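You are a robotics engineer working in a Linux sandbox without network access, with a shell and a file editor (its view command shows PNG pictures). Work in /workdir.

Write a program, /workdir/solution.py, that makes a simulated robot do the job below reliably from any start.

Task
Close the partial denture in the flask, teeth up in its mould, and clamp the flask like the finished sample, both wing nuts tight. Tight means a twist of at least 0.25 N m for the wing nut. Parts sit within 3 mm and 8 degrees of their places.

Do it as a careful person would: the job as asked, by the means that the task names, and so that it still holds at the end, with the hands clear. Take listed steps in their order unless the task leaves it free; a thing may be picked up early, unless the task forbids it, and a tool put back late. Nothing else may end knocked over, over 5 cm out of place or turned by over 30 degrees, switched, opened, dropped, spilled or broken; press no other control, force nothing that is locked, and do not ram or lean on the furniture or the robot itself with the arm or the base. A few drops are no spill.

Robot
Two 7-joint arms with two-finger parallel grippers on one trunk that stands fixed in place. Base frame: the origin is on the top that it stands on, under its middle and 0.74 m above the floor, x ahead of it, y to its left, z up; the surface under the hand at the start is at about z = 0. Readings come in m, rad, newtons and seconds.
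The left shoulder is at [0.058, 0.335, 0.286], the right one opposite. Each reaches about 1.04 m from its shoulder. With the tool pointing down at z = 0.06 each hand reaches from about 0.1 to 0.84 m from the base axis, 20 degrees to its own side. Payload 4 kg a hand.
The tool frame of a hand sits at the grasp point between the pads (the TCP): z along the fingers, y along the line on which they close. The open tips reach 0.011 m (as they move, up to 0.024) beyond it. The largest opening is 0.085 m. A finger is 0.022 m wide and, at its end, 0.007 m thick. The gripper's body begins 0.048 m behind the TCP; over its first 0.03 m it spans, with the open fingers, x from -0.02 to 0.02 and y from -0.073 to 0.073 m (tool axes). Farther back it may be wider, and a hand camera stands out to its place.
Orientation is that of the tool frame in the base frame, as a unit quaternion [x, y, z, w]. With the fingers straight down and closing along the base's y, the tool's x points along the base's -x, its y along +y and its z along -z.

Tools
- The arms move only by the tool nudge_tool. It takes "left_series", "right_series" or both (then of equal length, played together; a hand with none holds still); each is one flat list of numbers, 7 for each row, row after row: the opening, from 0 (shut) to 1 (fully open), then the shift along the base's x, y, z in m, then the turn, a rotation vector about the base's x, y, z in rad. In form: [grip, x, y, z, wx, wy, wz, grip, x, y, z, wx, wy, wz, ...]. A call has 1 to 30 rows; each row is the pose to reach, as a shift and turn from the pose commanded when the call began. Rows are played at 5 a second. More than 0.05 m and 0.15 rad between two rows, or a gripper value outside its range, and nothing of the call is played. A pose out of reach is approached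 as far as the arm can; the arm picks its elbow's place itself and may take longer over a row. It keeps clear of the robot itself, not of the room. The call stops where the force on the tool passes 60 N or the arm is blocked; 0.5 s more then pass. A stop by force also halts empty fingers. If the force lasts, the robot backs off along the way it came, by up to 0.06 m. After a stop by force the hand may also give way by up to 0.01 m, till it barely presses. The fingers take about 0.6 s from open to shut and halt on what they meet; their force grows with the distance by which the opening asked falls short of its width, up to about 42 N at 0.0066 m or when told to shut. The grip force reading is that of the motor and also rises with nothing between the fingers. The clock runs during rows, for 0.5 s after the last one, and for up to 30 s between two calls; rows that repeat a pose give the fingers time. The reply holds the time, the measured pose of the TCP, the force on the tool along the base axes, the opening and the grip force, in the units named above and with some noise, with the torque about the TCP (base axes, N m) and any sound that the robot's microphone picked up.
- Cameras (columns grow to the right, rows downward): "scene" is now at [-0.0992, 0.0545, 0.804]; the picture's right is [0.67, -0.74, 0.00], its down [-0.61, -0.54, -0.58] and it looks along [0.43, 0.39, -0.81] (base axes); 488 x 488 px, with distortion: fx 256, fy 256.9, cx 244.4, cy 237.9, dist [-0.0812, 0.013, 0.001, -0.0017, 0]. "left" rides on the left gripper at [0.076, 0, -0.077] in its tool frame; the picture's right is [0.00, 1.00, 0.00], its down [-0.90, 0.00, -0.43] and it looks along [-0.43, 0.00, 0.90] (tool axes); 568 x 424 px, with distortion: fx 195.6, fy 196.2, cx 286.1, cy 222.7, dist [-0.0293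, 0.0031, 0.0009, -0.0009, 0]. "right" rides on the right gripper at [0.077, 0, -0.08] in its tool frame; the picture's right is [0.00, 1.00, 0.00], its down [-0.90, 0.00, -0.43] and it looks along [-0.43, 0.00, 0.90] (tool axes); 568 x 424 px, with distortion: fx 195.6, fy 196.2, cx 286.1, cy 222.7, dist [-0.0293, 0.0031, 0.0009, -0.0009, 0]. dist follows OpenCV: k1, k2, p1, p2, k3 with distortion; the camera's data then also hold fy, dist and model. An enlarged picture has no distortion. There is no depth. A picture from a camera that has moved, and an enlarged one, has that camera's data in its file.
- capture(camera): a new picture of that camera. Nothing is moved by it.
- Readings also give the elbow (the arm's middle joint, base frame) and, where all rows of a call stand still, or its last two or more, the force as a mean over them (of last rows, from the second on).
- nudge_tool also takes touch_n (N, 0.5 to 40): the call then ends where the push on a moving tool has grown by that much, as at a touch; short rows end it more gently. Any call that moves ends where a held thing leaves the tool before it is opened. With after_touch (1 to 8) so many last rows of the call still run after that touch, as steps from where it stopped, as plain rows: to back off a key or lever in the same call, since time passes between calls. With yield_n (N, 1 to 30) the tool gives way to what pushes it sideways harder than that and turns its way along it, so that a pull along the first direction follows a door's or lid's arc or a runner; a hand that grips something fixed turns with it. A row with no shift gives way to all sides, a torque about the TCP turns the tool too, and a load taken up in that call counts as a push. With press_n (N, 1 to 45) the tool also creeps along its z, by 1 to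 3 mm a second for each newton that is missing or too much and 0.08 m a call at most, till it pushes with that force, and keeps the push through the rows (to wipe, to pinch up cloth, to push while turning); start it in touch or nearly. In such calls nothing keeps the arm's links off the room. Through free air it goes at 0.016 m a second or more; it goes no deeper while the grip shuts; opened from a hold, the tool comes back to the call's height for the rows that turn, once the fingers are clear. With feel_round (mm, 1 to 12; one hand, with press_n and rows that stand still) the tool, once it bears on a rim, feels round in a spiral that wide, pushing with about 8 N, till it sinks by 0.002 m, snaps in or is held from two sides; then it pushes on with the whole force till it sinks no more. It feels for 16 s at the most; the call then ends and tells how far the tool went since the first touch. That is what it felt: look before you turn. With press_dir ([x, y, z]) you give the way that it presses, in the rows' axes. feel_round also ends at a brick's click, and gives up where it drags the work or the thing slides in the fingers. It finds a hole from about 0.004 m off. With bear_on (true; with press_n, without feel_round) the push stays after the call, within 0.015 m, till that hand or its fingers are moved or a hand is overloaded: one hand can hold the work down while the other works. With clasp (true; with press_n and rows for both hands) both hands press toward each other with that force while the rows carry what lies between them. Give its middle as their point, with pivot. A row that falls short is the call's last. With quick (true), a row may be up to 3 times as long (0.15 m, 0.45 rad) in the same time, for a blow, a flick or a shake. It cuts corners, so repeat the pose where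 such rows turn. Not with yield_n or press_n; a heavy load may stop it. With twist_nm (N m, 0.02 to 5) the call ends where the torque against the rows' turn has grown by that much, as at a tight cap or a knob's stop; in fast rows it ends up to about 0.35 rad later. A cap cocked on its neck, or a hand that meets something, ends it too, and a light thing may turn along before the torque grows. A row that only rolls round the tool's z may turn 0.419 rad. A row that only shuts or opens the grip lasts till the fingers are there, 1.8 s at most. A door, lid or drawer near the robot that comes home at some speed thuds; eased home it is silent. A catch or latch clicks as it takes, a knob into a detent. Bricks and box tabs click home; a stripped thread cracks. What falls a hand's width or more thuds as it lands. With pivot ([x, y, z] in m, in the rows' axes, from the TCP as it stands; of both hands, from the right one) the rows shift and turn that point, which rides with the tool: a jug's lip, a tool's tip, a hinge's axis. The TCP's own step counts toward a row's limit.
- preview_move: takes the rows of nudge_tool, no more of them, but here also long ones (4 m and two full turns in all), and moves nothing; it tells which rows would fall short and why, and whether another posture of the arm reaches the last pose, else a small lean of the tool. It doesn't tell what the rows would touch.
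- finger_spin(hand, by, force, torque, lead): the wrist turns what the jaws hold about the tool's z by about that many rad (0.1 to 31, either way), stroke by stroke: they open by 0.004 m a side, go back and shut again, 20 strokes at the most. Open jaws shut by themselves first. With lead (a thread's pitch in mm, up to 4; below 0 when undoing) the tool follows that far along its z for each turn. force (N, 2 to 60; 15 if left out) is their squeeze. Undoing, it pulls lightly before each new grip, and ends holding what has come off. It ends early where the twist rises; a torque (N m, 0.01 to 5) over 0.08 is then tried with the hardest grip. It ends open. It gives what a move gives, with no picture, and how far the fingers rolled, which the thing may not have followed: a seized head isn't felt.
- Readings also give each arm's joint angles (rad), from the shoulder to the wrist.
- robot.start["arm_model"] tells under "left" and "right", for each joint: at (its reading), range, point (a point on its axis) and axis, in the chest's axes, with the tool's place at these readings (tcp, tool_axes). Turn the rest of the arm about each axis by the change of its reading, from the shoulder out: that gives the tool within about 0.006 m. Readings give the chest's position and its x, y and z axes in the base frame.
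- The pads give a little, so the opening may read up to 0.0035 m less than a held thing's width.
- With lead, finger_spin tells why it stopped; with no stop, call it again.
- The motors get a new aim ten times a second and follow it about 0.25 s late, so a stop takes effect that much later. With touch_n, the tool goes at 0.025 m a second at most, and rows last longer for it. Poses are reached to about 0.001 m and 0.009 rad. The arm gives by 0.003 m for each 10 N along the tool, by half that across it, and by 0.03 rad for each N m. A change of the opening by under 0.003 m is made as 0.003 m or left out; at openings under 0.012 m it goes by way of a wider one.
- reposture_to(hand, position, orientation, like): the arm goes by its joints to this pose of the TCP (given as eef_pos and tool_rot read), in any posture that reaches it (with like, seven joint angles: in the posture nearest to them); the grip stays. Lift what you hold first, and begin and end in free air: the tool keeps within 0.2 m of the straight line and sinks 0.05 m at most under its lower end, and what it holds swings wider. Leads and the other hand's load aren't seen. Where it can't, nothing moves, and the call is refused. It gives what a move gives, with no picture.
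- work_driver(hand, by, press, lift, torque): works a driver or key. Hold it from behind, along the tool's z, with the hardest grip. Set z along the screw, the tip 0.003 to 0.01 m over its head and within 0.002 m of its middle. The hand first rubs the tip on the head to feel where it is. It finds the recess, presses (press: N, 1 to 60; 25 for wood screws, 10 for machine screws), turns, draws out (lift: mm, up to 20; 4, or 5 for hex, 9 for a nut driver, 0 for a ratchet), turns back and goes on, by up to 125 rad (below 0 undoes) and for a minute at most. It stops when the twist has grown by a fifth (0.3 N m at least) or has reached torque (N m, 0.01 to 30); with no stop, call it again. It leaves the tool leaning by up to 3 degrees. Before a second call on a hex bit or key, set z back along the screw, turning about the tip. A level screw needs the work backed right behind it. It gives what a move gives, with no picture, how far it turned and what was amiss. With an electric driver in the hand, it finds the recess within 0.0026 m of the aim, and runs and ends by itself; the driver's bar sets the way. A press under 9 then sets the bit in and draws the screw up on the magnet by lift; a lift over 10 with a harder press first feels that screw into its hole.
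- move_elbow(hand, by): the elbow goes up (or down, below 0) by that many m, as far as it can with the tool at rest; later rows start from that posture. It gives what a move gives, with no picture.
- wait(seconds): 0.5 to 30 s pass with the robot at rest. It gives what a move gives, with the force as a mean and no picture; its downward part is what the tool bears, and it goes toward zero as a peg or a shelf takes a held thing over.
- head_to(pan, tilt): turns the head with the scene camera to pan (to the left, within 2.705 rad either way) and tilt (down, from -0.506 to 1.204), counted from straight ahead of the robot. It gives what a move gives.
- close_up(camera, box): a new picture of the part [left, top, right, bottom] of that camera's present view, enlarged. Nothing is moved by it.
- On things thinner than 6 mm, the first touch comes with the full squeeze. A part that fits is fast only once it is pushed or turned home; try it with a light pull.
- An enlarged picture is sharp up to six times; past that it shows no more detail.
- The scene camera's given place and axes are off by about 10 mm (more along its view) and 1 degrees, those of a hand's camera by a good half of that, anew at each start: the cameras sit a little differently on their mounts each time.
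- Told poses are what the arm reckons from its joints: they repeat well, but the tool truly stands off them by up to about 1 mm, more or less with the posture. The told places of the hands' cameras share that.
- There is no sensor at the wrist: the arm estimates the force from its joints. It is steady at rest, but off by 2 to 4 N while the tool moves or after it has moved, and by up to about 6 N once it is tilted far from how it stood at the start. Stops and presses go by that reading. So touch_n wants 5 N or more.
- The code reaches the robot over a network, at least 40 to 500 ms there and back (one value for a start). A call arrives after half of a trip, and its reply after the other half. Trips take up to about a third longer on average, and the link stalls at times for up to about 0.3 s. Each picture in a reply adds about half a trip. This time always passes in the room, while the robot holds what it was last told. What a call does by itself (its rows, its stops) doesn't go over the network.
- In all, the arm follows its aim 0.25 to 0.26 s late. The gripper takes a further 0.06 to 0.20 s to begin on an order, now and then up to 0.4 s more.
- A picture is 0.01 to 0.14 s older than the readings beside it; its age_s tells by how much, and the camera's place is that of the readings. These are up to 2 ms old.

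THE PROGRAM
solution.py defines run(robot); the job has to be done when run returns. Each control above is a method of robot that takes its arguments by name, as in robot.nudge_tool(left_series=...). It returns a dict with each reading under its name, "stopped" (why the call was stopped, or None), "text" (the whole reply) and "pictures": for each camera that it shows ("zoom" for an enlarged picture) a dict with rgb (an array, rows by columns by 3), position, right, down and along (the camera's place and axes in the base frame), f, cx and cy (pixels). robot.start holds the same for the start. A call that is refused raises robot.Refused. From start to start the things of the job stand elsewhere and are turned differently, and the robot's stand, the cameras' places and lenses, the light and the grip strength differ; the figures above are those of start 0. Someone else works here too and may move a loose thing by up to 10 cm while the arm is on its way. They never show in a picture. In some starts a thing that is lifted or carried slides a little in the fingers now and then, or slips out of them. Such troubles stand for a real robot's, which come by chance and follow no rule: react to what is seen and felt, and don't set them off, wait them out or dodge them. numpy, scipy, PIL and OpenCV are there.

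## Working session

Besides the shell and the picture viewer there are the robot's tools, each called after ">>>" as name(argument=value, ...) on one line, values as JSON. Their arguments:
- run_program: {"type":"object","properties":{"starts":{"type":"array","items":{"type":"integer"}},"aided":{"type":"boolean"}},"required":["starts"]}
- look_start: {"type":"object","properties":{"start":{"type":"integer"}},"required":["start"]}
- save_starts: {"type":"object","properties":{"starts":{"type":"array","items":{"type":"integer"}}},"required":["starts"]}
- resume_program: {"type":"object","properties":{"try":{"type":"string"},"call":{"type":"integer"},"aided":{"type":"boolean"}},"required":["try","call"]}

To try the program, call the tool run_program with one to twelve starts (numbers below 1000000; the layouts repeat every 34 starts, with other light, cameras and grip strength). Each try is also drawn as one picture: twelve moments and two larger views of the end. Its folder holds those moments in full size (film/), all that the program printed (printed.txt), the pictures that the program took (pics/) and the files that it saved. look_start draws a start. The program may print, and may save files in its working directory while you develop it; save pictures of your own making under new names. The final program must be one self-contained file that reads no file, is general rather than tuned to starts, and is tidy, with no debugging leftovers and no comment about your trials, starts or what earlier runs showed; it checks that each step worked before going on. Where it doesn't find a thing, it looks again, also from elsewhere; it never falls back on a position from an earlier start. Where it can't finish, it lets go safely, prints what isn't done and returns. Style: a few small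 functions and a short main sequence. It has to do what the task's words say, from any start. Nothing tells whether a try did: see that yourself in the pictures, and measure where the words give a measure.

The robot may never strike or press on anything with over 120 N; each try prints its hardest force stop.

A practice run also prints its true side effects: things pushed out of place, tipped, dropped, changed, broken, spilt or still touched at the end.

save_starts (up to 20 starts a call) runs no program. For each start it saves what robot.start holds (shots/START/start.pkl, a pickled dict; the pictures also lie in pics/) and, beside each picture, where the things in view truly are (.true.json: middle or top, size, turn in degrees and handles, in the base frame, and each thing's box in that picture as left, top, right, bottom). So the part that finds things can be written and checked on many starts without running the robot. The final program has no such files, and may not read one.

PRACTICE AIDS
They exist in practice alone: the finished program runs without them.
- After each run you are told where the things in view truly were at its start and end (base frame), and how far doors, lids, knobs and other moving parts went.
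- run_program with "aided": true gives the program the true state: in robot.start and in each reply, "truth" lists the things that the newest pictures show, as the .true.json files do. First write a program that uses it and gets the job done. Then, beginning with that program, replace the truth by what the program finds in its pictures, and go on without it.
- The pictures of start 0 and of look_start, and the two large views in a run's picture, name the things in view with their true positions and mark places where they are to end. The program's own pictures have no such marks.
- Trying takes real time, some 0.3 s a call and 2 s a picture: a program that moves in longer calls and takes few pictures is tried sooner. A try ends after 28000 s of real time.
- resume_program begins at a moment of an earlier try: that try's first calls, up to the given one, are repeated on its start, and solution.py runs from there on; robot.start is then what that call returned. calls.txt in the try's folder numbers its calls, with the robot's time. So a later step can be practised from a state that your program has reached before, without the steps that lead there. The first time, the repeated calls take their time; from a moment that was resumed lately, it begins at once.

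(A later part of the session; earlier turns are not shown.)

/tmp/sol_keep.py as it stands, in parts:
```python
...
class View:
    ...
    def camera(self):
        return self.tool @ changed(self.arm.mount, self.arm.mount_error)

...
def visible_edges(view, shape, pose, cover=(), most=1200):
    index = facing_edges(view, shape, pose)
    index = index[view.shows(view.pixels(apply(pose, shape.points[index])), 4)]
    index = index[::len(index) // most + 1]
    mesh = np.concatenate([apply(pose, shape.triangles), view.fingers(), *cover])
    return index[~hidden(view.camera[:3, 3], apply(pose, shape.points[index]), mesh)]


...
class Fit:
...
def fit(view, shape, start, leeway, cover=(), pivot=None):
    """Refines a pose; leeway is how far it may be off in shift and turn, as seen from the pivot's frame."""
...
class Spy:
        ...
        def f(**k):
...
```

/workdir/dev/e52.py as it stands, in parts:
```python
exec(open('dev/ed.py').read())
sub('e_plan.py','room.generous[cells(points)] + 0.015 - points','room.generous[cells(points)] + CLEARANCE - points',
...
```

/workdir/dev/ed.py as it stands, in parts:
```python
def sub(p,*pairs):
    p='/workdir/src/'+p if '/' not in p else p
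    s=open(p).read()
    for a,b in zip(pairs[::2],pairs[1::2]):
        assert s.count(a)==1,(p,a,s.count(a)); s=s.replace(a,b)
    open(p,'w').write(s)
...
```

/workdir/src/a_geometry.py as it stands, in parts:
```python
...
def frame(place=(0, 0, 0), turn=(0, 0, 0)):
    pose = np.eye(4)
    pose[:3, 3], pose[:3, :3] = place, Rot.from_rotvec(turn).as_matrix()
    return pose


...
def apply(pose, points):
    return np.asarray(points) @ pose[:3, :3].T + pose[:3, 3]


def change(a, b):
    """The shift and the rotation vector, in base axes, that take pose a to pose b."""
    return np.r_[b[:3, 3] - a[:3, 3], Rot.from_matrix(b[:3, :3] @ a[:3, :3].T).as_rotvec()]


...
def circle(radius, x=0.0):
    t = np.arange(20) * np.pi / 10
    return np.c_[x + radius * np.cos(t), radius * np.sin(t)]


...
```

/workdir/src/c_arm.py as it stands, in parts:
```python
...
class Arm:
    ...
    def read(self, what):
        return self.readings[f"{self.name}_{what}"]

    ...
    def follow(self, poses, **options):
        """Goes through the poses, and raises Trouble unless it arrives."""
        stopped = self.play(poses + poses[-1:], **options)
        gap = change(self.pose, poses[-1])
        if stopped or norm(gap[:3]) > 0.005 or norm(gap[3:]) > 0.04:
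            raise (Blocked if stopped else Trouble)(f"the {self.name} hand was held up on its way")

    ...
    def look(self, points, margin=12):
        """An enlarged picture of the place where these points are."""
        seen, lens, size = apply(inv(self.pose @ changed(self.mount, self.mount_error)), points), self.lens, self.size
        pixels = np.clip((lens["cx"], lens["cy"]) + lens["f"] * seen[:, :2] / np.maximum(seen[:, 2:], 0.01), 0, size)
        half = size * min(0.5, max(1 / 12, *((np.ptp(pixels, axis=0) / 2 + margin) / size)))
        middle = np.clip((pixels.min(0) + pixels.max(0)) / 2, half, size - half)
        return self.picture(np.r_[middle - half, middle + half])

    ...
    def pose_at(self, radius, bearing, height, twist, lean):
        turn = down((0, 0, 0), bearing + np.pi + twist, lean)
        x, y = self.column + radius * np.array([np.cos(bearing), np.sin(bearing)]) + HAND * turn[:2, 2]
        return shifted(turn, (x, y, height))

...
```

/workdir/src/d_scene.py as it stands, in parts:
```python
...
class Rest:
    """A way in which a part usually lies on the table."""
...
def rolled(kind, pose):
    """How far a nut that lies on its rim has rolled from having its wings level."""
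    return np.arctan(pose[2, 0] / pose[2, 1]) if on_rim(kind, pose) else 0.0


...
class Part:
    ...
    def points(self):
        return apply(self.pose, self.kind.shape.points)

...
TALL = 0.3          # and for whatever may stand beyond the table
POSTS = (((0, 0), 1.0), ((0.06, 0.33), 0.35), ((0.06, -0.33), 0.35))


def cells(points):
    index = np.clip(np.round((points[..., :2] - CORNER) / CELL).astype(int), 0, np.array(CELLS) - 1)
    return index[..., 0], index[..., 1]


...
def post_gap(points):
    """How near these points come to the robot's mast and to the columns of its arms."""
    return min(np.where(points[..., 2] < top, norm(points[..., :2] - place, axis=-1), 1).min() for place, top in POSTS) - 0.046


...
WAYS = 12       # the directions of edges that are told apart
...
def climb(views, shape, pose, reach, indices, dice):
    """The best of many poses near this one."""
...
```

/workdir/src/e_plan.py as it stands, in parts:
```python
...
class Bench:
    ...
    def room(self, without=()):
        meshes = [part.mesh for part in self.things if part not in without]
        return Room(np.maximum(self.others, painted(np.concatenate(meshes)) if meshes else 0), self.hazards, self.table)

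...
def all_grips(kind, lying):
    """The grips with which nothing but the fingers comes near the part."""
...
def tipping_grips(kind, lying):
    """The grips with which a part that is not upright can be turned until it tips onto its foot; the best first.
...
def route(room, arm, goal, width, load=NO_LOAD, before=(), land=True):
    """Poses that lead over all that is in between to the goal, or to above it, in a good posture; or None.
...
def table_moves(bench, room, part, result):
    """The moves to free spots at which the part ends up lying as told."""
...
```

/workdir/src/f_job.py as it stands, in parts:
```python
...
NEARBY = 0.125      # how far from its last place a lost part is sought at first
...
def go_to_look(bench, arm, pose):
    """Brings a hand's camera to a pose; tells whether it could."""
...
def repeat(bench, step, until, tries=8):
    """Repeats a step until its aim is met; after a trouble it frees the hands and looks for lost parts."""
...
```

```bash
cd /workdir && awk 'length>120 {print FILENAME":"FNR": "$0}' src/*.py
```

```text
src/a_geometry.py:206:     faces = lathe(0, (7.9, 0), (8.5, 0.6), (8.5, 11.4), (7.9, 12), (5.2, 12), (4.3, 11.1), (4.3, 0.9), (5.2, 0), (7.9, 0))
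src/a_geometry.py:250:     finger = [(x, y + out, tip - back) for x, back in ((-6, 0), (6, 0), *product((-11, 11), (5, 15, 25, 35))) for out in (0, 8)]
src/a_geometry.py:251:     links = [(x, k * (y + out), tip - back) for x in (-20, -10, 0, 10, 20) for out, back in ((24, 42), (31, 58), (31, 78))
src/a_geometry.py:254:     camera = [(*(p + (81, 0)), -88 + 30 * np.sin(up)) for up in np.linspace(-1.4, 1.4, 9) for p in circle(30 * np.cos(up))]
src/a_geometry.py:255:     boxes = [*product((-32, -43, -55), (5, 16), range(-122, -76, 15)), *product((50, 63, 77), range(0, 50, 12), (-128, -158))]
src/c_arm.py:171:                 joints = joints + jacobian @ np.linalg.solve(jacobian.T @ jacobian + 1e-4 * np.eye(6), change(link @ tool, pose))
src/c_arm.py:178:         if abs(lean) < 0.15 and abs((self.read("elbow")[:2] - self.column) @ (-np.sin(bearing), np.cos(bearing))) > 0.14:
src/d_scene.py:49: BAR = Kind("pressure bar", Shape(bar_faces(), 0.8), [(Y, (x, 0, 7), 22) for x in (0, -40, 40)], [Rest(0.33)], 0.067, 0.034)
src/d_scene.py:162:     plain = [tint[smooth & (np.abs(tint[..., 1]) < 0.1) & (tint[..., 2] > 4), 0][::20] for tint, smooth in map(tints, views)]
src/d_scene.py:197:     return min(np.where(points[..., 2] < top, norm(points[..., :2] - place, axis=-1), 1).min() for place, top in POSTS) - 0.046
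src/d_scene.py:271:     fits = [search(view, kind.shape, starts, 0.007, (0.01, 0.01, 0.0001, 0.0005, 0.0005, 0.2), keep=2) for view in views]
src/d_scene.py:309:     edges = cv2.Canny(*[(10 * np.sqrt(strength) * f(angle)).astype(np.int16) for f in (np.cos, np.sin)], 30, 55, L2gradient=True)
src/d_scene.py:316:     return np.array([cv2.distanceTransform(((edges == 0) | (np.cos(2 * (angle - way)) < 0.85)).astype(np.uint8), cv2.DIST_L2, 3)
src/d_scene.py:325:     pixels = np.clip(view.pixels(points @ poses[:, :3, :3].transpose(0, 2, 1) + poses[:, None, :3, 3]) + 0.5, 0, view.size - 1)
src/d_scene.py:355:         steps, noise = np.tile(np.eye(4), (120, 1, 1)), dice.normal(size=(119, 6)) * (dice.random((119, 6)) < 0.6) * spread
src/d_scene.py:366:         if len(kept) < count and all(np.abs(apply(found.pose, corners) - apply(f.pose, corners)).max() > 0.004 for f in kept):
src/d_scene.py:379:             pose = climb(views, shape, pose, reach, [visible_edges(view, shape, pose, cover, 200) for view in views], dice).pose
src/d_scene.py:383:         return Fit(pose, new + np.mean([fit(view, shape, pose, np.repeat((0.002, 0.03), 3), cover).score for view in views]))
src/d_scene.py:388:         fits = [climb(views, shape, f.pose, reach, some_edges(views, shape, f.pose, 80), dice) for f in distinct(shape, fits, count)]
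src/e_plan.py:77:                 + 2 * abs(tool[2, 1]) + 0.3 * swivel ** 2 + 15 * max(0, 0.3 - radius, radius - 0.6) + max(0, -arm.side * bearing - 1.2))
src/e_plan.py:126:         if all(abs(leaning(tool)) < 1.35 and apply(tool, hand_points(grip.width))[:, 2].min() > 0.001 for tool in (taking, leaving)):
src/e_plan.py:182:             if (postures[:, 5].min() > min(0.06, joints[5] - 0.03) and postures[:, 7].min() > min(0.36, postures[0, 7] - 0.02)
src/e_plan.py:195:         upright = route(room, arm, arm.pose_at(np.clip(radius, 0.32, 0.58), bearing, height, twist, 0), *hand, land=False)
src/e_plan.py:288:     return post_gap(points) > 0.02 + spare and (points[..., 2] > (room.wide if spare else room.narrow)[cells(points)]).all()
src/e_plan.py:332:         move = first_possible(bench, part, afresh, bench.arms, tipping_grips(kind, lying), table_moves(bench, room, part, frame()))
src/e_plan.py:337:         move = first_possible(bench, part, afresh, bench.arms, all_grips(kind, lying), table_moves(bench, room, part, lying))
src/f_job.py:70:     views = [arm.look(place + np.c_[circle(NEARBY + 0.02), np.zeros(20)]) for pose in poses if go_to_look(bench, arm, pose)]
src/f_job.py:77:     for arm in sorted(bench.arms, key=lambda arm: abs(norm(place[:2] - arm.column) - 0.45) - 0.1 * (arm is bench.worker)):
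src/f_job.py:177:     if norm(change(expected, part.pose)[3:]) > 1 or abs(rolled(part.kind, part.pose)) > abs(rolled(part.kind, expected)) + 0.15:
```

```bash
cd /workdir && cat > dev/e53.py <<'E'
exec(open('dev/ed.py').read())
sub('a_geometry.py',
"(5.2, 12), (4.3, 11.1), (4.3, 0.9), (5.2, 0), (7.9, 0))","(5.2, 12), (4.3, 11.1), (4.3, 0.9), (5.2, 0),\n                  (7.9, 0))",
"*product((-11, 11), (5, 15, 25, 35))) for out in (0, 8)]","*product((-11, 11), (5, 15, 25, 35)))\n              for out in (0, 8)]",
""" for out, back in ((24, 42), (31, 58), (31, 78))
             for k in""","""
             for out, back in ((24, 42), (31, 58), (31, 78)) for k in""",
"np.linspace(-1.4, 1.4, 9) for p in circle","np.linspace(-1.4, 1.4, 9)\n              for p in circle",
"range(-122, -76, 15)), *product","range(-122, -76, 15)),\n             *product")
sub('c_arm.py',
"""                joints = joints + jacobian @ np.linalg.solve(jacobian.T @ jacobian + 1e-4 * np.eye(6), change(link @ tool, pose))
""","""                damped = jacobian.T @ jacobian + 1e-4 * np.eye(6)
                joints = joints + jacobian @ np.linalg.solve(damped, change(link @ tool, pose))
""",
"""        if abs(lean) < 0.15 and abs((self.read("elbow")[:2] - self.column) @ (-np.sin(bearing), np.cos(bearing))) > 0.14:
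""","""        aside = (self.read("elbow")[:2] - self.column) @ (-np.sin(bearing), np.cos(bearing))
        if abs(lean) < 0.15 and abs(aside) > 0.14:
""")
sub('d_scene.py',
"for x in (0, -40, 40)], [Rest(0.33)], 0.067, 0.034)","for x in (0, -40, 40)], [Rest(0.33)],\n           0.067, 0.034)",
"0][::20] for tint, smooth in map","0][::20]\n             for tint, smooth in map",
"""    return min(np.where(points[..., 2] < top, norm(points[..., :2] - place, axis=-1), 1).min() for place, top in POSTS) - 0.046
""","""    return min(np.where(points[..., 2] < top, norm(points[..., :2] - place, axis=-1), 1).min() - POST_RADIUS
               for place, top in POSTS)
""",
"POSTS = (((0, 0), 1.0), ((0.06, 0.33), 0.35), ((0.06, -0.33), 0.35))\n","POSTS = (((0, 0), 1.0), ((0.06, 0.33), 0.35), ((0.06, -0.33), 0.35))      # the robot's own: place and height\nPOST_RADIUS = 0.046\n",
"0.0005, 0.0005, 0.2), keep=2) for view in views]","0.0005, 0.0005, 0.2), keep=2)\n            for view in views]",
"""    edges = cv2.Canny(*[(10 * np.sqrt(strength) * f(angle)).astype(np.int16) for f in (np.cos, np.sin)], 30, 55, L2gradient=True)
""","""    gradient = [(10 * np.sqrt(strength) * f(angle)).astype(np.int16) for f in (np.cos, np.sin)]
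    edges = cv2.Canny(*gradient, 30, 55, L2gradient=True)
""",
"""    return np.array([cv2.distanceTransform(((edges == 0) | (np.cos(2 * (angle - way)) < 0.85)).astype(np.uint8), cv2.DIST_L2, 3)
                     for way in np.arange(WAYS) * np.pi / WAYS]) * view.camera[2, 3] / view.f
""","""    blanks = [(edges == 0) | (np.cos(2 * (angle - way)) < 0.85) for way in np.arange(WAYS) * np.pi / WAYS]
    gaps = np.array([cv2.distanceTransform(blank.astype(np.uint8), cv2.DIST_L2, 3) for blank in blanks])
    return gaps * view.camera[2, 3] / view.f
""",
"""    pixels = np.clip(view.pixels(points @ poses[:, :3, :3].transpose(0, 2, 1) + poses[:, None, :3, 3]) + 0.5, 0, view.size - 1)
""","""    placed = points @ poses[:, :3, :3].transpose(0, 2, 1) + poses[:, None, :3, 3]
    pixels = np.clip(view.pixels(placed) + 0.5, 0, view.size - 1)
""",
"""        steps, noise = np.tile(np.eye(4), (120, 1, 1)), dice.normal(size=(119, 6)) * (dice.random((119, 6)) < 0.6) * spread
""","""        steps = np.tile(np.eye(4), (120, 1, 1))
        noise = dice.normal(size=(119, 6)) * (dice.random((119, 6)) < 0.6) * spread
""",
"""        if len(kept) < count and all(np.abs(apply(found.pose, corners) - apply(f.pose, corners)).max() > 0.004 for f in kept):
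""","""        apart = (np.abs(apply(found.pose, corners) - apply(f.pose, corners)).max() > 0.004 for f in kept)
        if len(kept) < count and all(apart):
""",
"""            pose = climb(views, shape, pose, reach, [visible_edges(view, shape, pose, cover, 200) for view in views], dice).pose
""","""            indices = [visible_edges(view, shape, pose, cover, 200) for view in views]
            pose = climb(views, shape, pose, reach, indices, dice).pose
""",
"""        return Fit(pose, new + np.mean([fit(view, shape, pose, np.repeat((0.002, 0.03), 3), cover).score for view in views]))
""","""        scores = [fit(view, shape, pose, np.repeat((0.002, 0.03), 3), cover).score for view in views]
        return Fit(pose, new + np.mean(scores))
""",
"f.pose, 80), dice) for f in distinct","f.pose, 80), dice)\n                for f in distinct")
sub('e_plan.py',
"radius - 0.6) + max(0, -arm.side","radius - 0.6)\n                + max(0, -arm.side",
".min() > 0.001 for tool in (taking, leaving)):",".min() > 0.001\n               for tool in (taking, leaving)):",
"""            if (postures[:, 5].min() > min(0.06, joints[5] - 0.03) and postures[:, 7].min() > min(0.36, postures[0, 7] - 0.02)
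""","""            bends, elbows = postures[:, 5], postures[:, 7]
            if (bends.min() > min(0.06, joints[5] - 0.03) and elbows.min() > min(0.36, elbows[0] - 0.02)
""",
"""        upright = route(room, arm, arm.pose_at(np.clip(radius, 0.32, 0.58), bearing, height, twist, 0), *hand, land=False)
        if upright:
            arm.follow(upright)
""","""        nearby = arm.pose_at(np.clip(radius, 0.32, 0.58), bearing, height, twist, 0)
        approach = route(room, arm, nearby, *hand, land=False)
        if approach:
            arm.follow(approach)
""",
"""    return post_gap(points) > 0.02 + spare and (points[..., 2] > (room.wide if spare else room.narrow)[cells(points)]).all()
""","""    heights = room.wide if spare else room.narrow
    return post_gap(points) > 0.02 + spare and (points[..., 2] > heights[cells(points)]).all()
""",
"tipping_grips(kind, lying), table_moves(bench, room, part, frame()))","tipping_grips(kind, lying),\n                              table_moves(bench, room, part, frame()))",
"all_grips(kind, lying), table_moves(bench, room, part, lying))","all_grips(kind, lying),\n                              table_moves(bench, room, part, lying))")
sub('f_job.py',
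"""    views = [arm.look(place + np.c_[circle(NEARBY + 0.02), np.zeros(20)]) for pose in poses if go_to_look(bench, arm, pose)]
""","""    surroundings = place + np.c_[circle(NEARBY + 0.02), np.zeros(20)]
    views = [arm.look(surroundings) for pose in poses if go_to_look(bench, arm, pose)]
""",
"""    for arm in sorted(bench.arms, key=lambda arm: abs(norm(place[:2] - arm.column) - 0.45) - 0.1 * (arm is bench.worker)):
""","""    effort = {arm: abs(norm(place[:2] - arm.column) - 0.45) - 0.1 * (arm is bench.worker) for arm in bench.arms}
    for arm in sorted(effort, key=effort.get):
""",
"""    if norm(change(expected, part.pose)[3:]) > 1 or abs(rolled(part.kind, part.pose)) > abs(rolled(part.kind, expected)) + 0.15:
""","""    more_rolled = abs(rolled(part.kind, part.pose)) - abs(rolled(part.kind, expected))
    if norm(change(expected, part.pose)[3:]) > 1 or more_rolled > 0.15:
""")
E
python dev/e53.py; ./build.sh final; python dev/lint.py; ./build.sh dev; timeout 500 python dev/t12.py 1 23 2>&1 | tail -22 | cut -c1-200
```

```text
1866 solution.py
unused run
long fn take_nut 27
lines >120: 1  >130: []
1991 solution.py
Traceback (most recent call last):
  File "/workdir/dev/t12.py", line 3, in <module>
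    exec(open('/workdir/dev/x_rep.py').read().split('def run')[0])
    ~~~~^^^^^^^^^^^^^^^^^^^^^^^^^^^^^^^^^^^^^^^^^^^^^^^^^^^^^^^^^^
  File "<string>", line 16, in <module>
NameError: name 'run' is not defined
```

>>> run_program(starts=[102,104,106,108,109,111,113,115,116,117,119,121], aided=true)

```text
start 102: the program ran to its end; ended at 1023 s after 588 calls; force stops 0; side effects: none; picture: runs/046_start102/film.png
truly, at the start (base frame, m): flask clamp middle [0.429, 0.599, 0.047], turned 1.0 degrees; lower flask half middle [0.467, 0.446, 0.016], turned 173.0 degrees; partial denture middle [0.223, 0.511, 0.008], turned -144.0 degrees; flask ring middle [0.246, 0.714, 0.012], turned -63.0 degrees; flask lid middle [0.338, 0.425, 0.008], turned 58.0 degrees; pressure bar middle [0.211, 0.355, 0.005], turned 92.0 degrees; wing nut middle [0.254, 0.597, 0.009], turned 69.0 degrees; wing nut middle [0.353, 0.73, 0.009], turned 139.0 degrees; folded yellow t-shirt middle [0.352, -0.105, 0.031], turned 91.0 degrees; folded yellow t-shirt middle [0.349, -0.109, 0.01], turned 89.0 degrees; finished sample middle [0.104, 0.52, 0.049], turned 105.0 degrees
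truly, at the end (base frame, m): flask clamp middle [0.429, 0.601, 0.047], turned 0.0 degrees; lower flask half middle [0.428, 0.601, 0.028], turned -180.0 degrees; partial denture middle [0.429, 0.601, 0.037], turned 180.0 degrees; flask ring middle [0.428, 0.601, 0.046], turned -180.0 degrees; flask lid middle [0.428, 0.601, 0.059], turned 0.0 degrees; pressure bar middle [0.429, 0.601, 0.072], turned 0.0 degrees; wing nut middle [0.487, 0.601, 0.087], turned 33.0 degrees; wing nut middle [0.371, 0.601, 0.087], turned -144.0 degrees; finished sample middle [0.104, 0.52, 0.049], turned 105.0 degrees; sample sign middle [-0.011, 0.52, 0.081], turned 90.0 degrees
truly, parts that move: teal box right back ear turns from 90 (shut) to 0 (open) degrees: 0 at the start, 0 to 0 on the way, 0 at the end
The denture is closed in the flask, and both wing nuts are tight.

start 104: the program ran to its end; ended at 1034 s after 646 calls; force stops 0; side effects: none; picture: runs/046_start104/film.png
truly, at the start (base frame, m): flask clamp middle [0.449, 0.626, 0.047], turned 101.0 degrees; lower flask half middle [0.482, 0.28, 0.016], turned -41.0 degrees; partial denture middle [0.247, 0.594, 0.008], turned 112.0 degrees; flask ring middle [0.383, 0.404, 0.012], turned -125.0 degrees; flask lid middle [0.356, 0.295, 0.008], turned -29.0 degrees; pressure bar middle [0.241, 0.318, 0.005], turned 76.0 degrees; wing nut middle [0.385, 0.505, 0.009], turned -19.0 degrees; wing nut middle [0.47, 0.487, 0.009], turned -131.0 degrees; folded yellow t-shirt middle [0.352, -0.105, 0.031], turned 91.0 degrees; folded yellow t-shirt middle [0.349, -0.109, 0.01], turned 89.0 degrees; finished sample middle [0.104, 0.52, 0.049], turned 105.0 degrees
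truly, at the end (base frame, m): flask clamp middle [0.446, 0.626, 0.047], turned 101.0 degrees; lower flask half middle [0.445, 0.625, 0.028], turned 100.0 degrees; partial denture middle [0.445, 0.626, 0.037], turned 100.0 degrees; flask ring middle [0.445, 0.626, 0.046], turned -80.0 degrees; flask lid middle [0.445, 0.626, 0.059], turned 100.0 degrees; pressure bar middle [0.445, 0.626, 0.072], turned 100.0 degrees; wing nut middle [0.456, 0.569, 0.087], turned 133.0 degrees; wing nut middle [0.435, 0.683, 0.087], turned 143.0 degrees; finished sample middle [0.104, 0.52, 0.049], turned 105.0 degrees; sample sign middle [-0.011, 0.52, 0.081], turned 90.0 degrees
Trouble: the pressure bar slipped out of the fingers
Trouble: the wing nut slipped out of the fingers
The denture is closed in the flask, and both wing nuts are tight.

start 106: the program ran to its end; ended at 974 s after 643 calls; force stops 0; side effects: none; picture: runs/046_start106/film.png
truly, at the start (base frame, m): flask clamp middle [0.364, 0.5, 0.047], turned 90.0 degrees; lower flask half middle [0.407, 0.652, 0.016], turned -6.0 degrees; partial denture middle [0.442, 0.47, 0.008], turned 159.0 degrees; flask ring middle [0.275, 0.664, 0.012], turned 45.0 degrees; flask lid middle [0.467, 0.384, 0.008], turned 25.0 degrees; pressure bar middle [0.276, 0.366, 0.005], turned 85.0 degrees; wing nut middle [0.258, 0.538, 0.009], turned -18.0 degrees; wing nut middle [0.34, 0.358, 0.009], turned -148.0 degrees; folded yellow t-shirt middle [0.352, -0.105, 0.031], turned 91.0 degrees; folded yellow t-shirt middle [0.349, -0.109, 0.01], turned 89.0 degrees; finished sample middle [0.104, 0.52, 0.049], turned 105.0 degrees
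truly, at the end (base frame, m): flask clamp middle [0.364, 0.5, 0.047], turned 90.0 degrees; lower flask half middle [0.364, 0.5, 0.028], turned 89.0 degrees; partial denture middle [0.365, 0.499, 0.037], turned 89.0 degrees; flask ring middle [0.365, 0.5, 0.046], turned 89.0 degrees; flask lid middle [0.365, 0.5, 0.059], turned 89.0 degrees; pressure bar middle [0.364, 0.5, 0.072], turned 90.0 degrees; wing nut middle [0.364, 0.558, 0.087], turned 135.0 degrees; wing nut middle [0.364, 0.442, 0.087], turned 142.0 degrees; finished sample middle [0.104, 0.52, 0.049], turned 105.0 degrees; sample sign middle [-0.011, 0.52, 0.081], turned 90.0 degrees
truly, parts that move: teal box right back ear turns from 90 (shut) to 0 (open) degrees: 0 at the start, 0 to 0 on the way, 0 at the end
Trouble: the fingers did not close on the pressure bar
Trouble: the pressure bar is not where it was
Trouble: the right hand was held up on its way
The denture is closed in the flask, and both wing nuts are tight.

start 108: the program ran to its end; ended at 596 s after 236 calls; force stops 0; side effects: none; picture: runs/046_start108/film.png
truly, at the start (base frame, m): flask clamp middle [0.423, 0.483, 0.047], turned 83.0 degrees; lower flask half middle [0.446, 0.309, 0.016], turned 18.0 degrees; partial denture middle [0.497, 0.697, 0.008], turned -89.0 degrees; flask ring middle [0.286, 0.585, 0.012], turned 111.0 degrees; flask lid middle [0.201, 0.312, 0.008], turned 111.0 degrees; pressure bar middle [0.281, 0.316, 0.005], turned 91.0 degrees; wing nut middle [0.524, 0.585, 0.009], turned 116.0 degrees; wing nut middle [0.525, 0.455, 0.009], turned -3.0 degrees; folded yellow t-shirt middle [0.402, -0.155, 0.031], turned 91.0 degrees; finished sample middle [0.154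, 0.47, 0.049], turned 105.0 degrees; folded yellow t-shirt middle [0.399, -0.159, 0.01], turned 89.0 degrees
truly, at the end (base frame, m): flask clamp middle [0.423, 0.483, 0.047], turned 83.0 degrees; lower flask half middle [0.423, 0.482, 0.028], turned 83.0 degrees; partial denture middle [0.512, 0.521, 0.006], turned 146.0 degrees; flask ring middle [0.286, 0.585, 0.012], turned 111.0 degrees; flask lid middle [0.201, 0.312, 0.008], turned 111.0 degrees; pressure bar middle [0.281, 0.316, 0.005], turned 91.0 degrees; wing nut middle [0.524, 0.585, 0.009], turned 116.0 degrees; wing nut middle [0.527, 0.455, 0.009], turned -3.0 degrees; finished sample middle [0.154, 0.47, 0.049], turned 105.0 degrees; sample sign middle [0.039, 0.47, 0.081], turned 90.0 degrees; gauze box middle [0.004, 0.69, 0.03], turned 81.0 degrees
truly, parts that move: teal box right back ear turns from 90 (shut) to 0 (open) degrees: 0 at the start, 0 to 0 on the way, 0 at the end; teal box right lid wing turns from 90 (shut) to 0 (open) degrees: 0 at the start, 0 to 0 on the way, 0 at the end
Trouble: the denture slipped out of the fingers
Trouble: no way was found to move the denture
Trouble: no way was found to move the denture
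Trouble: no way was found to move the denture
Trouble: no way was found to move the denture
Trouble: no way was found to move the denture
Trouble: no way was found to move the denture
Trouble: no way was found to move the denture
Stopped, as no way was found to move the denture. Not done: the denture is not in its place; the flask ring is not in its place; the flask lid is not in its place; the pressure bar is not in its place; the wing nut is not in its place; the wing nut is not in its place

start 109: the program ran to its end; ended at 790 s after 541 calls; force stops 0; side effects: none; picture: runs/046_start109/film.png
truly, at the start (base frame, m): flask clamp middle [0.37, 0.39, 0.047], turned 86.0 degrees; lower flask half middle [0.504, 0.294, 0.016], turned 6.0 degrees; partial denture middle [0.524, 0.674, 0.008], turned -92.0 degrees; flask ring middle [0.294, 0.788, 0.012], turned -1.0 degrees; flask lid middle [0.444, 0.549, 0.008], turned 52.0 degrees; pressure bar middle [0.229, 0.485, 0.005], turned 121.0 degrees; wing nut middle [0.378, 0.669, 0.009], turned -109.0 degrees; wing nut middle [0.469, 0.453, 0.009], turned -17.0 degrees; folded yellow t-shirt middle [0.352, -0.105, 0.031], turned 91.0 degrees; folded yellow t-shirt middle [0.349, -0.109, 0.01], turned 89.0 degrees; finished sample middle [0.104, 0.52, 0.049], turned 105.0 degrees
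truly, at the end (base frame, m): flask clamp middle [0.367, 0.392, 0.047], turned 88.0 degrees; lower flask half middle [0.368, 0.391, 0.028], turned 88.0 degrees; partial denture middle [0.368, 0.39, 0.037], turned 88.0 degrees; flask ring middle [0.368, 0.391, 0.046], turned 88.0 degrees; flask lid middle [0.369, 0.39, 0.059], turned 88.0 degrees; pressure bar middle [0.368, 0.392, 0.072], turned 88.0 degrees; wing nut middle [0.369, 0.45, 0.087], turned 123.0 degrees; wing nut middle [0.366, 0.334, 0.087], turned 133.0 degrees; finished sample middle [0.104, 0.52, 0.049], turned 105.0 degrees; sample sign middle [-0.011, 0.52, 0.081], turned 90.0 degrees
The denture is closed in the flask, and both wing nuts are tight.

start 111: the program ran to its end; ended at 943 s after 641 calls; force stops 0; side effects: none; picture: runs/046_start111/film.png
truly, at the start (base frame, m): flask clamp middle [0.423, -0.396, 0.047], turned 1.0 degrees; lower flask half middle [0.223, -0.029, 0.016], turned 103.0 degrees; partial denture middle [0.4, -0.629, 0.008], turned -155.0 degrees; flask ring middle [0.253, -0.435, 0.012], turned 36.0 degrees; flask lid middle [0.34, -0.261, 0.008], turned 130.0 degrees; pressure bar middle [0.141, -0.141, 0.005], turned -65.0 degrees; wing nut middle [0.309, -0.514, 0.009], turned -78.0 degrees; wing nut middle [0.178, -0.31, 0.009], turned 111.0 degrees; sample sign middle [0.517, -0.077, 0.081], turned -45.0 degrees; finished sample middle [0.436, -0.158, 0.049], turned -30.0 degrees; pumice tub middle [0.315, 0.16, 0.05], turned -25.0 degrees
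truly, at the end (base frame, m): flask clamp middle [0.423, -0.396, 0.047], turned 1.0 degrees; lower flask half middle [0.423, -0.395, 0.028], turned 1.0 degrees; partial denture middle [0.422, -0.395, 0.037], turned 1.0 degrees; flask ring middle [0.423, -0.396, 0.046], turned -179.0 degrees; flask lid middle [0.423, -0.396, 0.059], turned -179.0 degrees; pressure bar middle [0.423, -0.397, 0.072], turned -179.0 degrees; wing nut middle [0.481, -0.395, 0.087], turned -121.0 degrees; wing nut middle [0.365, -0.397, 0.087], turned -136.0 degrees; mask box middle [0.262, 0.488, 0.04], turned 139.0 degrees
Trouble: the fingers did not close on the pressure bar
Trouble: the pressure bar is not where it was
The denture is closed in the flask, and both wing nuts are tight.

start 113: the program ran to its end; ended at 968 s after 590 calls; force stops 0; side effects: none; picture: runs/046_start113/film.png
truly, at the start (base frame, m): flask clamp middle [0.457, 0.628, 0.047], turned -158.0 degrees; lower flask half middle [0.515, 0.279, 0.016], turned 166.0 degrees; partial denture middle [0.201, 0.579, 0.008], turned -138.0 degrees; flask ring middle [0.292, 0.689, 0.012], turned 55.0 degrees; flask lid middle [0.371, 0.306, 0.008], turned -77.0 degrees; pressure bar middle [0.333, 0.437, 0.005], turned 62.0 degrees; wing nut middle [0.454, 0.769, 0.009], turned 26.0 degrees; wing nut middle [0.528, 0.417, 0.009], turned 84.0 degrees; finished sample middle [0.104, 0.52, 0.049], turned 105.0 degrees; sample sign middle [-0.011, 0.52, 0.081], turned 90.0 degrees; folded yellow t-shirt middle [0.352, -0.105, 0.031], turned 91.0 degrees; gauze box middle [-0.046, 0.74, 0.03], turned 81.0 degrees; folded yellow t-shirt middle [0.349, -0.109, 0.01], turned 89.0 degrees
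truly, at the end (base frame, m): flask clamp middle [0.456, 0.629, 0.047], turned -159.0 degrees; lower flask half middle [0.456, 0.628, 0.028], turned -159.0 degrees; partial denture middle [0.456, 0.629, 0.037], turned -159.0 degrees; flask ring middle [0.456, 0.628, 0.046], turned 21.0 degrees; flask lid middle [0.456, 0.628, 0.059], turned 21.0 degrees; pressure bar middle [0.457, 0.629, 0.072], turned 21.0 degrees; wing nut middle [0.402, 0.608, 0.087], turned 73.0 degrees; finished sample middle [0.104, 0.52, 0.049], turned 105.0 degrees; sample sign middle [-0.011, 0.52, 0.081], turned 90.0 degrees
truly, parts that move: teal box right back ear turns from 90 (shut) to 0 (open) degrees: 0 at the start, 0 to 0 on the way, 0 at the end
Trouble: the fingers did not close on the wing nut
Trouble: the wing nut is not where it was
The denture is closed in the flask, and both wing nuts are tight.

start 115: the program ran to its end; ended at 1340 s after 1037 calls; force stops 0; side effects: wj flask denture on the floor; picture: runs/046_start115/film.png
truly, at the start (base frame, m): flask clamp middle [0.191, -0.438, 0.047], turned -149.0 degrees; lower flask half middle [0.344, -0.32, 0.016], turned -160.0 degrees; partial denture middle [0.221, -0.61, 0.008], turned 31.0 degrees; flask ring middle [0.289, -0.528, 0.012], turned 18.0 degrees; flask lid middle [0.116, -0.217, 0.008], turned 135.0 degrees; pressure bar middle [0.21, -0.189, 0.005], turned -39.0 degrees; wing nut middle [0.367, -0.436, 0.009], turned -127.0 degrees; wing nut middle [0.396, -0.538, 0.009], turned -84.0 degrees; sample sign middle [0.482, -0.112, 0.081], turned -45.0 degrees; finished sample middle [0.4, -0.194, 0.049], turned -30.0 degrees; gauze box middle [0.662, -0.243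, 0.03], turned -54.0 degrees; pumice tub middle [0.28, 0.124, 0.05], turned -25.0 degrees
truly, at the end (base frame, m): flask clamp middle [0.488, -0.431, 0.047], turned -180.0 degrees; lower flask half middle [0.488, -0.431, 0.028], turned -180.0 degrees; partial denture middle [0.209, -0.876, -0.734], turned 69.0 degrees; flask ring middle [0.289, -0.528, 0.012], turned 18.0 degrees; flask lid middle [0.116, -0.217, 0.008], turned 135.0 degrees; pressure bar middle [0.21, -0.189, 0.005], turned -39.0 degrees; wing nut middle [0.367, -0.436, 0.009], turned -127.0 degrees; wing nut middle [0.396, -0.538, 0.009], turned -84.0 degrees; mask box middle [0.226, 0.453, 0.04], turned 139.0 degrees
truly, parts that move: teal box right side turns from 90 (shut) to 0 (open) degrees: -0 at the start, -0 to -0 on the way, -0 at the end; teal box inner wall turns from 90 (shut) to 0 (open) degrees: -0 at the start, -0 to -0 on the way, -0 at the end; teal box wall top turns from 90 (shut) to 0 (open) degrees: -0 at the start, -0 to -0 on the way, -0 at the end; teal box front wall turns from 90 (shut) to 0 (open) degrees: -0 at the start, -0 to -0 on the way, -0 at the end; teal box right front ear turns from 90 (shut) to 0 (open) degrees: -0 at the start, -0 to -0 on the way, -0 at the end
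Trouble: the denture slipped out of the fingers
Trouble: the right hand was held up on its way
Trouble: the right hand was held up on its way
Trouble: not found: denture
Trouble: not found: denture
Trouble: not found: denture
Trouble: not found: denture
Trouble: not found: denture
Stopped, as not found: denture. Not done: the denture is not in its place; the flask ring is not in its place; the flask lid is not in its place; the pressure bar is not in its place; the wing nut is not in its place; the wing nut is not in its place

start 116: the program ran to its end; ended at 1046 s after 638 calls; force stops 0; side effects: none; picture: runs/046_start116/film.png
truly, at the start (base frame, m): flask clamp middle [0.433, 0.522, 0.047], turned -119.0 degrees; lower flask half middle [0.477, 0.279, 0.016], turned 92.0 degrees; partial denture middle [0.577, 0.644, 0.008], turned -73.0 degrees; flask ring middle [0.561, 0.736, 0.012], turned -102.0 degrees; flask lid middle [0.187, 0.312, 0.008], turned 151.0 degrees; pressure bar middle [0.282, 0.324, 0.005], turned 104.0 degrees; wing nut middle [0.297, 0.65, 0.009], turned 141.0 degrees; wing nut middle [0.539, 0.498, 0.009], turned -71.0 degrees; folded yellow t-shirt middle [0.402, -0.155, 0.031], turned 91.0 degrees; folded yellow t-shirt middle [0.399, -0.159, 0.01], turned 89.0 degrees; finished sample middle [0.154, 0.47, 0.049], turned 105.0 degrees
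truly, at the end (base frame, m): flask clamp middle [0.43, 0.523, 0.047], turned -120.0 degrees; lower flask half middle [0.43, 0.523, 0.028], turned -120.0 degrees; partial denture middle [0.43, 0.523, 0.037], turned -119.0 degrees; flask ring middle [0.43, 0.523, 0.046], turned -120.0 degrees; flask lid middle [0.43, 0.524, 0.059], turned 61.0 degrees; pressure bar middle [0.43, 0.524, 0.072], turned 60.0 degrees; wing nut middle [0.459, 0.574, 0.087], turned 96.0 degrees; wing nut middle [0.401, 0.473, 0.087], turned -71.0 degrees; finished sample middle [0.154, 0.47, 0.049], turned 105.0 degrees; sample sign middle [0.039, 0.47, 0.081], turned 90.0 degrees; gauze box middle [0.004, 0.69, 0.03], turned 81.0 degrees
truly, parts that move: teal box right back ear turns from 90 (shut) to 0 (open) degrees: 0 at the start, 0 to 0 on the way, 0 at the end; teal box right lid wing turns from 90 (shut) to 0 (open) degrees: 0 at the start, 0 to 0 on the way, 0 at the end
Trouble: the flask lid is not where it was
The denture is closed in the flask, and both wing nuts are tight.

start 117: the program ran to its end; ended at 1093 s after 650 calls; force stops 0; side effects: none; picture: runs/046_start117/film.png
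truly, at the start (base frame, m): flask clamp middle [0.264, 0.528, 0.047], turned 121.0 degrees; lower flask half middle [0.387, 0.331, 0.016], turned -55.0 degrees; partial denture middle [0.432, 0.646, 0.008], turned 148.0 degrees; flask ring middle [0.384, 0.722, 0.012], turned -87.0 degrees; flask lid middle [0.239, 0.346, 0.008], turned -165.0 degrees; pressure bar middle [0.149, 0.444, 0.005], turned 84.0 degrees; wing nut middle [0.256, 0.727, 0.009], turned -146.0 degrees; wing nut middle [0.176, 0.746, 0.009], turned 131.0 degrees; finished sample middle [0.004, 0.52, 0.049], turned 105.0 degrees; sample sign middle [-0.111, 0.52, 0.081], turned 90.0 degrees; gauze box middle [-0.146, 0.74, 0.03], turned 81.0 degrees; folded yellow t-shirt middle [0.252, -0.105, 0.031], turned 91.0 degrees; folded yellow t-shirt middle [0.249, -0.109, 0.01], turned 89.0 degrees
truly, at the end (base frame, m): flask clamp middle [0.262, 0.526, 0.047], turned 117.0 degrees; lower flask half middle [0.262, 0.526, 0.028], turned 117.0 degrees; partial denture middle [0.263, 0.526, 0.037], turned 117.0 degrees; flask ring middle [0.263, 0.526, 0.046], turned -63.0 degrees; flask lid middle [0.263, 0.526, 0.059], turned -63.0 degrees; pressure bar middle [0.263, 0.526, 0.072], turned 117.0 degrees; wing nut middle [0.236, 0.578, 0.087], turned 136.0 degrees; wing nut middle [0.288, 0.475, 0.087], turned -35.0 degrees; finished sample middle [0.004, 0.52, 0.049], turned 105.0 degrees
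truly, parts that move: teal box right back ear turns from 90 (shut) to 0 (open) degrees: 0 at the start, 0 to 0 on the way, 0 at the end; teal box right lid wing turns from 90 (shut) to 0 (open) degrees: 0 at the start, 0 to 0 on the way, 0 at the end; teal box right side turns from 90 (shut) to 0 (open) degrees: -0 at the start, -0 to -0 on the way, -0 at the end; teal box right front ear turns from 90 (shut) to 0 (open) degrees: -0 at the start, -0 to -0 on the way, -0 at the end
Trouble: the denture is not where it was
The denture is closed in the flask, and both wing nuts are tight.

start 119: the program ran to its end; ended at 1100 s after 720 calls; force stops 0; side effects: none; picture: runs/046_start119/film.png
truly, at the start (base frame, m): flask clamp middle [0.334, -0.379, 0.047], turned 60.0 degrees; lower flask half middle [0.007, -0.193, 0.016], turned 57.0 degrees; partial denture middle [0.254, -0.19, 0.008], turned -156.0 degrees; flask ring middle [0.433, -0.48, 0.012], turned 90.0 degrees; flask lid middle [0.309, -0.036, 0.008], turned 133.0 degrees; pressure bar middle [0.196, -0.258, 0.005], turned -59.0 degrees; wing nut middle [0.207, -0.517, 0.009], turned -109.0 degrees; wing nut middle [0.203, -0.418, 0.009], turned 100.0 degrees; sample sign middle [0.517, -0.077, 0.081], turned -45.0 degrees; finished sample middle [0.436, -0.158, 0.049], turned -30.0 degrees; pumice tub middle [0.315, 0.16, 0.05], turned -25.0 degrees
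truly, at the end (base frame, m): flask clamp middle [0.333, -0.378, 0.047], turned 60.0 degrees; lower flask half middle [0.334, -0.379, 0.028], turned 61.0 degrees; partial denture middle [0.334, -0.38, 0.037], turned 61.0 degrees; flask ring middle [0.334, -0.379, 0.046], turned -119.0 degrees; flask lid middle [0.334, -0.379, 0.059], turned 60.0 degrees; pressure bar middle [0.334, -0.379, 0.072], turned 60.0 degrees; wing nut middle [0.362, -0.328, 0.087], turned 100.0 degrees; wing nut middle [0.305, -0.429, 0.087], turned 109.0 degrees; mask box middle [0.262, 0.488, 0.04], turned 139.0 degrees
truly, parts that move: teal box inner wall turns from 90 (shut) to 0 (open) degrees: -0 at the start, -0 to -0 on the way, -0 at the end; teal box wall top turns from 90 (shut) to 0 (open) degrees: -0 at the start, -0 to -0 on the way, -0 at the end
Trouble: the lower flask half is not where it was
Trouble: the fingers did not close on the wing nut
The denture is closed in the flask, and both wing nuts are tight.

start 121: the program ran to its end; ended at 913 s after 561 calls; force stops 0; side effects: none; picture: runs/046_start121/film.png
truly, at the start (base frame, m): flask clamp middle [0.377, 0.49, 0.047], turned 103.0 degrees; lower flask half middle [0.477, 0.192, 0.016], turned -91.0 degrees; partial denture middle [0.278, 0.578, 0.008], turned 74.0 degrees; flask ring middle [0.371, 0.307, 0.012], turned 105.0 degrees; flask lid middle [0.499, 0.404, 0.008], turned 77.0 degrees; pressure bar middle [0.271, 0.375, 0.005], turned 91.0 degrees; wing nut middle [0.306, 0.637, 0.009], turned 73.0 degrees; wing nut middle [0.263, 0.702, 0.009], turned -106.0 degrees; folded yellow t-shirt middle [0.352, -0.105, 0.031], turned 91.0 degrees; folded yellow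 t-shirt middle [0.349, -0.109, 0.01], turned 89.0 degrees; finished sample middle [0.104, 0.52, 0.049], turned 105.0 degrees
truly, at the end (base frame, m): flask clamp middle [0.374, 0.488, 0.047], turned 100.0 degrees; lower flask half middle [0.374, 0.488, 0.028], turned 100.0 degrees; partial denture middle [0.374, 0.487, 0.037], turned 100.0 degrees; flask ring middle [0.374, 0.488, 0.046], turned -81.0 degrees; flask lid middle [0.374, 0.488, 0.059], turned 99.0 degrees; pressure bar middle [0.374, 0.488, 0.072], turned 100.0 degrees; wing nut middle [0.384, 0.431, 0.087], turned -43.0 degrees; wing nut middle [0.364, 0.545, 0.087], turned -34.0 degrees; finished sample middle [0.104, 0.52, 0.049], turned 105.0 degrees; sample sign middle [-0.011, 0.52, 0.081], turned 90.0 degrees
Trouble: the lower flask half is not where it was
The denture is closed in the flask, and both wing nuts are tight.
```

```bash
cd /workdir; grep -A200 "MOVE denture" runs/046_start108/log.txt | grep -v "  at \|preview:" | head -24 | cut -c1-200; grep -c preview: runs/046_start108/log.txt; echo; grep -A200 "MOVE denture" runs/046_start115/log.txt | grep -v "preview:" | head -48 | cut -c1-220
```

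```text
 155.3 MOVE denture left seat w10 r0.57 tw51 lean-0 -> r0.40 tw-121 [422.1 482.6 30.3 | 83.1 0.0 0.0] (real 308s, previews 18)
 160.5   o006 denture 0.73 [496.4 697.6 -0.0 | -88.7 -0.0 -0.0] err [-0.6  0.6 -0.3] yaw 0 tilt 0
 160.5      lead denture 0.45 err [-0.6  0.6 -0.3] yaw 0 tilt 0
 169.1   o007 denture 0.69 [496.3 697.2 -0.0 | -88.9 0.1 0.1] err [-0.7 -0.8 -1.3] yaw 0 tilt 1
 171.0   picked w 0.0093
 177.9 LOST
 177.9     reply nudge_tool ['heard: thud', 'stopped in row 6 (left hand): the held thing left the tool; the commanded pose is now the measured one']
 177.9 PRINT Trouble: the denture slipped out of the fingers
 199.7 ANY1 denture 4 1380 0.76 [506.9 515.2 4.3 | 146.4 -5.8 84.6] err [-0.8  0.5 -1. ] yaw 0 tilt 90 (real 434s)
 199.7 STATE 142
 233.2 PRINT Trouble: no way was found to move the denture
 252.8 ANY2 denture 4 1286 0.83 [506.7 515.1 6.2 | 145.8 -3.2 94.4] err [-1.   0.5 -0.4] yaw -0 tilt 90 (real 568s)
 252.8 STATE 156
 292.6 PRINT Trouble: no way was found to move the denture
 311.9 ANY3 denture 4 1265 0.84 [507.6 514.6 7.8 | 146.4 -5.0 98.2] err [-0.3 -0.1  0.7] yaw 0 tilt 90 (real 652s)
 311.9 STATE 171
 351.9 PRINT Trouble: no way was found to move the denture
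 374.6     reply move_elbow ['left hand out of reach, approached as far as the arm can: row 1']
 374.6 ANY4 denture 4 1278 0.84 [507.0 514.8 6.8 | 146.0 -5.8 95.4] err [-0.7  0.2  0.1] yaw 0 tilt 90 (real 741s)
 374.6 STATE 187
 414.6 PRINT Trouble: no way was found to move the denture
 433.8 ANY5 denture 4 1288 0.84 [506.6 515.1 6.7 | 146.3 -3.3 96.1] err [-1.2  0.4 -0.1] yaw 0 tilt 90 (real 822s)
 433.8 STATE 202
 473.9 PRINT Trouble: no way was found to move the denture
0

 182.9 MOVE denture right seat w10 r0.32 tw90 lean-0 -> r0.43 tw-166 [487.8 -431.4 30.2 | -179.4 0.0 0.0] (real 328s, previews 21)
 188.6   at right [226.0 -607.2 87.9 | 30.9 0.1 179.6] [-77.  26. -24. 127.  20.  31.  69.] elbow 0.67
 188.6   o008 denture 0.77 [220.7 -610.7 0.0 | 31.4 0.0 -0.0] err [-0.3 -0.7 -0.3] yaw 0 tilt 0
 188.6      lead denture 0.44 err [-0.3 -0.7 -0.3] yaw 0 tilt 0
 197.9   o009 denture 0.60 [220.8 -611.3 0.0 | 31.1 -0.1 -0.0] err [-0.3 -0.3 -0.3] yaw 0 tilt 0
 200.0   picked w 0.0095
 202.5 LOST
 202.5     reply nudge_tool ['stopped in row 7 (right hand): the held thing left the tool; the commanded pose is now the measured one']
 202.5 PRINT Trouble: the denture slipped out of the fingers
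 209.9   at right [272.9 -559.6 209.9 | 79.4 0.2 179.9] [-80.  11. -37. 117.   8.  55. 118.] elbow 0.7
 216.8   at right [305.1 -604.5 209.8 | -8.8 -0.2 -179.8] [-65.  16. -20. 108.   6.  57.  33.] elbow 0.69
 221.8   at right [261.3 -638.1 209.9 | -96.2 -0.0 179.8] [-58.  15.  -2. 109.   1.  57. -40.] elbow 0.69
 226.9   at right [225.1 -595.5 210.7 | 175.5 0.1 -179.9] [ -47.    8.   13.  118.   -2.   54. -123.] elbow 0.7
 226.9 ANY1 denture 4 1054 0.89 [260.7 -624.5 6.1 | -4.6 -4.0 94.1] err [ 0.1 -0.1 -0.5] yaw -1 tilt 90 (real 434s)
 226.9 STATE 154
 226.9 MOVE denture right setup w36 r0.61 tw159 lean60 -> r0.46 tw4 [292.1 -661.9 2.3 | -140.0 0.0 20.0] (real 461s, previews 42)
 276.8     reply nudge_tool ['right hand out of reach, approached as far as the arm can: row 6 (row 6: joint 6 at its end (1 is at the shoulder); short by 0.027 m and 0.122 rad)']
 276.8 PRINT Trouble: the right hand was held up on its way
 276.8 STATE 177
 290.0   at right [266.3 -613.2 330.0 | -143.8 -0.0 179.6] [-62.   6.  -9.  96.   1.  78. -91.] elbow 0.7
 309.7 MOVE denture right setup w36 r0.61 tw159 lean60 -> r0.46 tw4 [292.1 -661.9 2.3 | -140.0 0.0 20.0] (real 511s, previews 70)
 315.0   at right [259.2 -643.7 75.8 | 85.4 -59.8 -179.7] [-91.  74. -40.  67.   7. 100. 140.] elbow 0.41
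 315.0   o010 denture 0.48 [260.0 -625.6 7.4 | -2.5 -0.0 90.0] err [-0.3 -1.3  1.4] yaw 1 tilt 90
 315.0      lead denture 0.19 err [-0.3 -1.3  1.4] yaw 1 tilt 90
 325.6   picked w 0.0365
 328.3     reply nudge_tool ['right hand out of reach, approached as far as the arm can: row 6 (row 6: joint 6 at its end (1 is at the shoulder); short by 0.009 m and 0.0 rad)']
 337.0 PRINT Trouble: the right hand was held up on its way
 348.8   sank 134.4 of 134.4 False [-1.9, 1.0, 0.0]
 350.5     reply nudge_tool ['heard: thud, thud']
 358.6   at right [60.4 -839.2 209.3 | 38.3 -0.1 -179.8] [-109.   36.  -33.   81.   20.   69.  112.] elbow 0.63
 366.7   at right [55.0 -894.3 210.2 | -49.4 0.3 -180.0] [-98.  40. -14.  68.   9.  73.  35.] elbow 0.61
 373.4   at right [-0.9 -891.2 210.4 | -137.4 -0.1 179.6] [-94.  39.   5.  68.  -3.  73. -39.] elbow 0.61
 380.0   at right [0.5 -834.9 209.7 | 135.3 -0.2 -179.8] [ -84.   32.   22.   83.  -12.   67. -118.] elbow 0.64
 384.5   at right [23.5 -678.1 329.5 | 173.8 0.3 180.0] [-81.   6.  17.  97.  -2.  78. -88.] elbow 0.7
 384.5 IDENT 6 views
 384.5     denture MISSING
 398.8   at right [479.1 -602.4 330.4 | 57.0 -0.1 -179.9] [-53.  31. -37.  67.  18.  88.  77.] elbow 0.65
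 405.7   at right [189.4 -813.0 330.4 | 14.9 -0.5 -179.9] [-89.  28. -25.  67.  11.  87.  82.] elbow 0.66
 412.6   at right [-166.8 -775.9 329.8 | -26.9 0.4 -179.9] [-123.   27.  -11.   67.    6.   86.   86.] elbow 0.66
 419.5   at right [-407.6 -508.7 330.1 | -68.9 -0.1 179.7] [-157.   26.    4.   68.   -2.   85.   92.] elbow 0.66
 419.5 IDENT 30 views
 419.5     denture MISSING
 432.8   at right [266.4 -613.4 330.1 | -144.1 0.1 -180.0] [-63.   6. -10.  96.   1.  78. -91.] elbow 0.7
 439.7   at left [-321.7 568.1 330.1 | 148.0 -0.1 179.8] [-108.   28.   66.   80.  -26.   88.   25.] elbow 0.65
 446.4   at left [-63.7 763.0 330.6 | 106.0 0.1 -179.7] [-71.  25.  55.  80. -20.  86.  19.] elbow 0.67
 453.2   at left [257.0 734.5 329.5 | 63.9 0.1 179.9] [-37.  22.  42.  80. -14.  84.  14.] elbow 0.68
 459.9   at left [476.7 498.4 330.3 | 22.1 -0.2 180.0] [-4. 20. 26. 80. -9. 82.  8.] elbow 0.68
 466.6   at left [483.5 175.9 329.7 | -19.9 -0.1 -180.0] [27. 19. 10. 79. -3. 82.  3.] elbow 0.68
```

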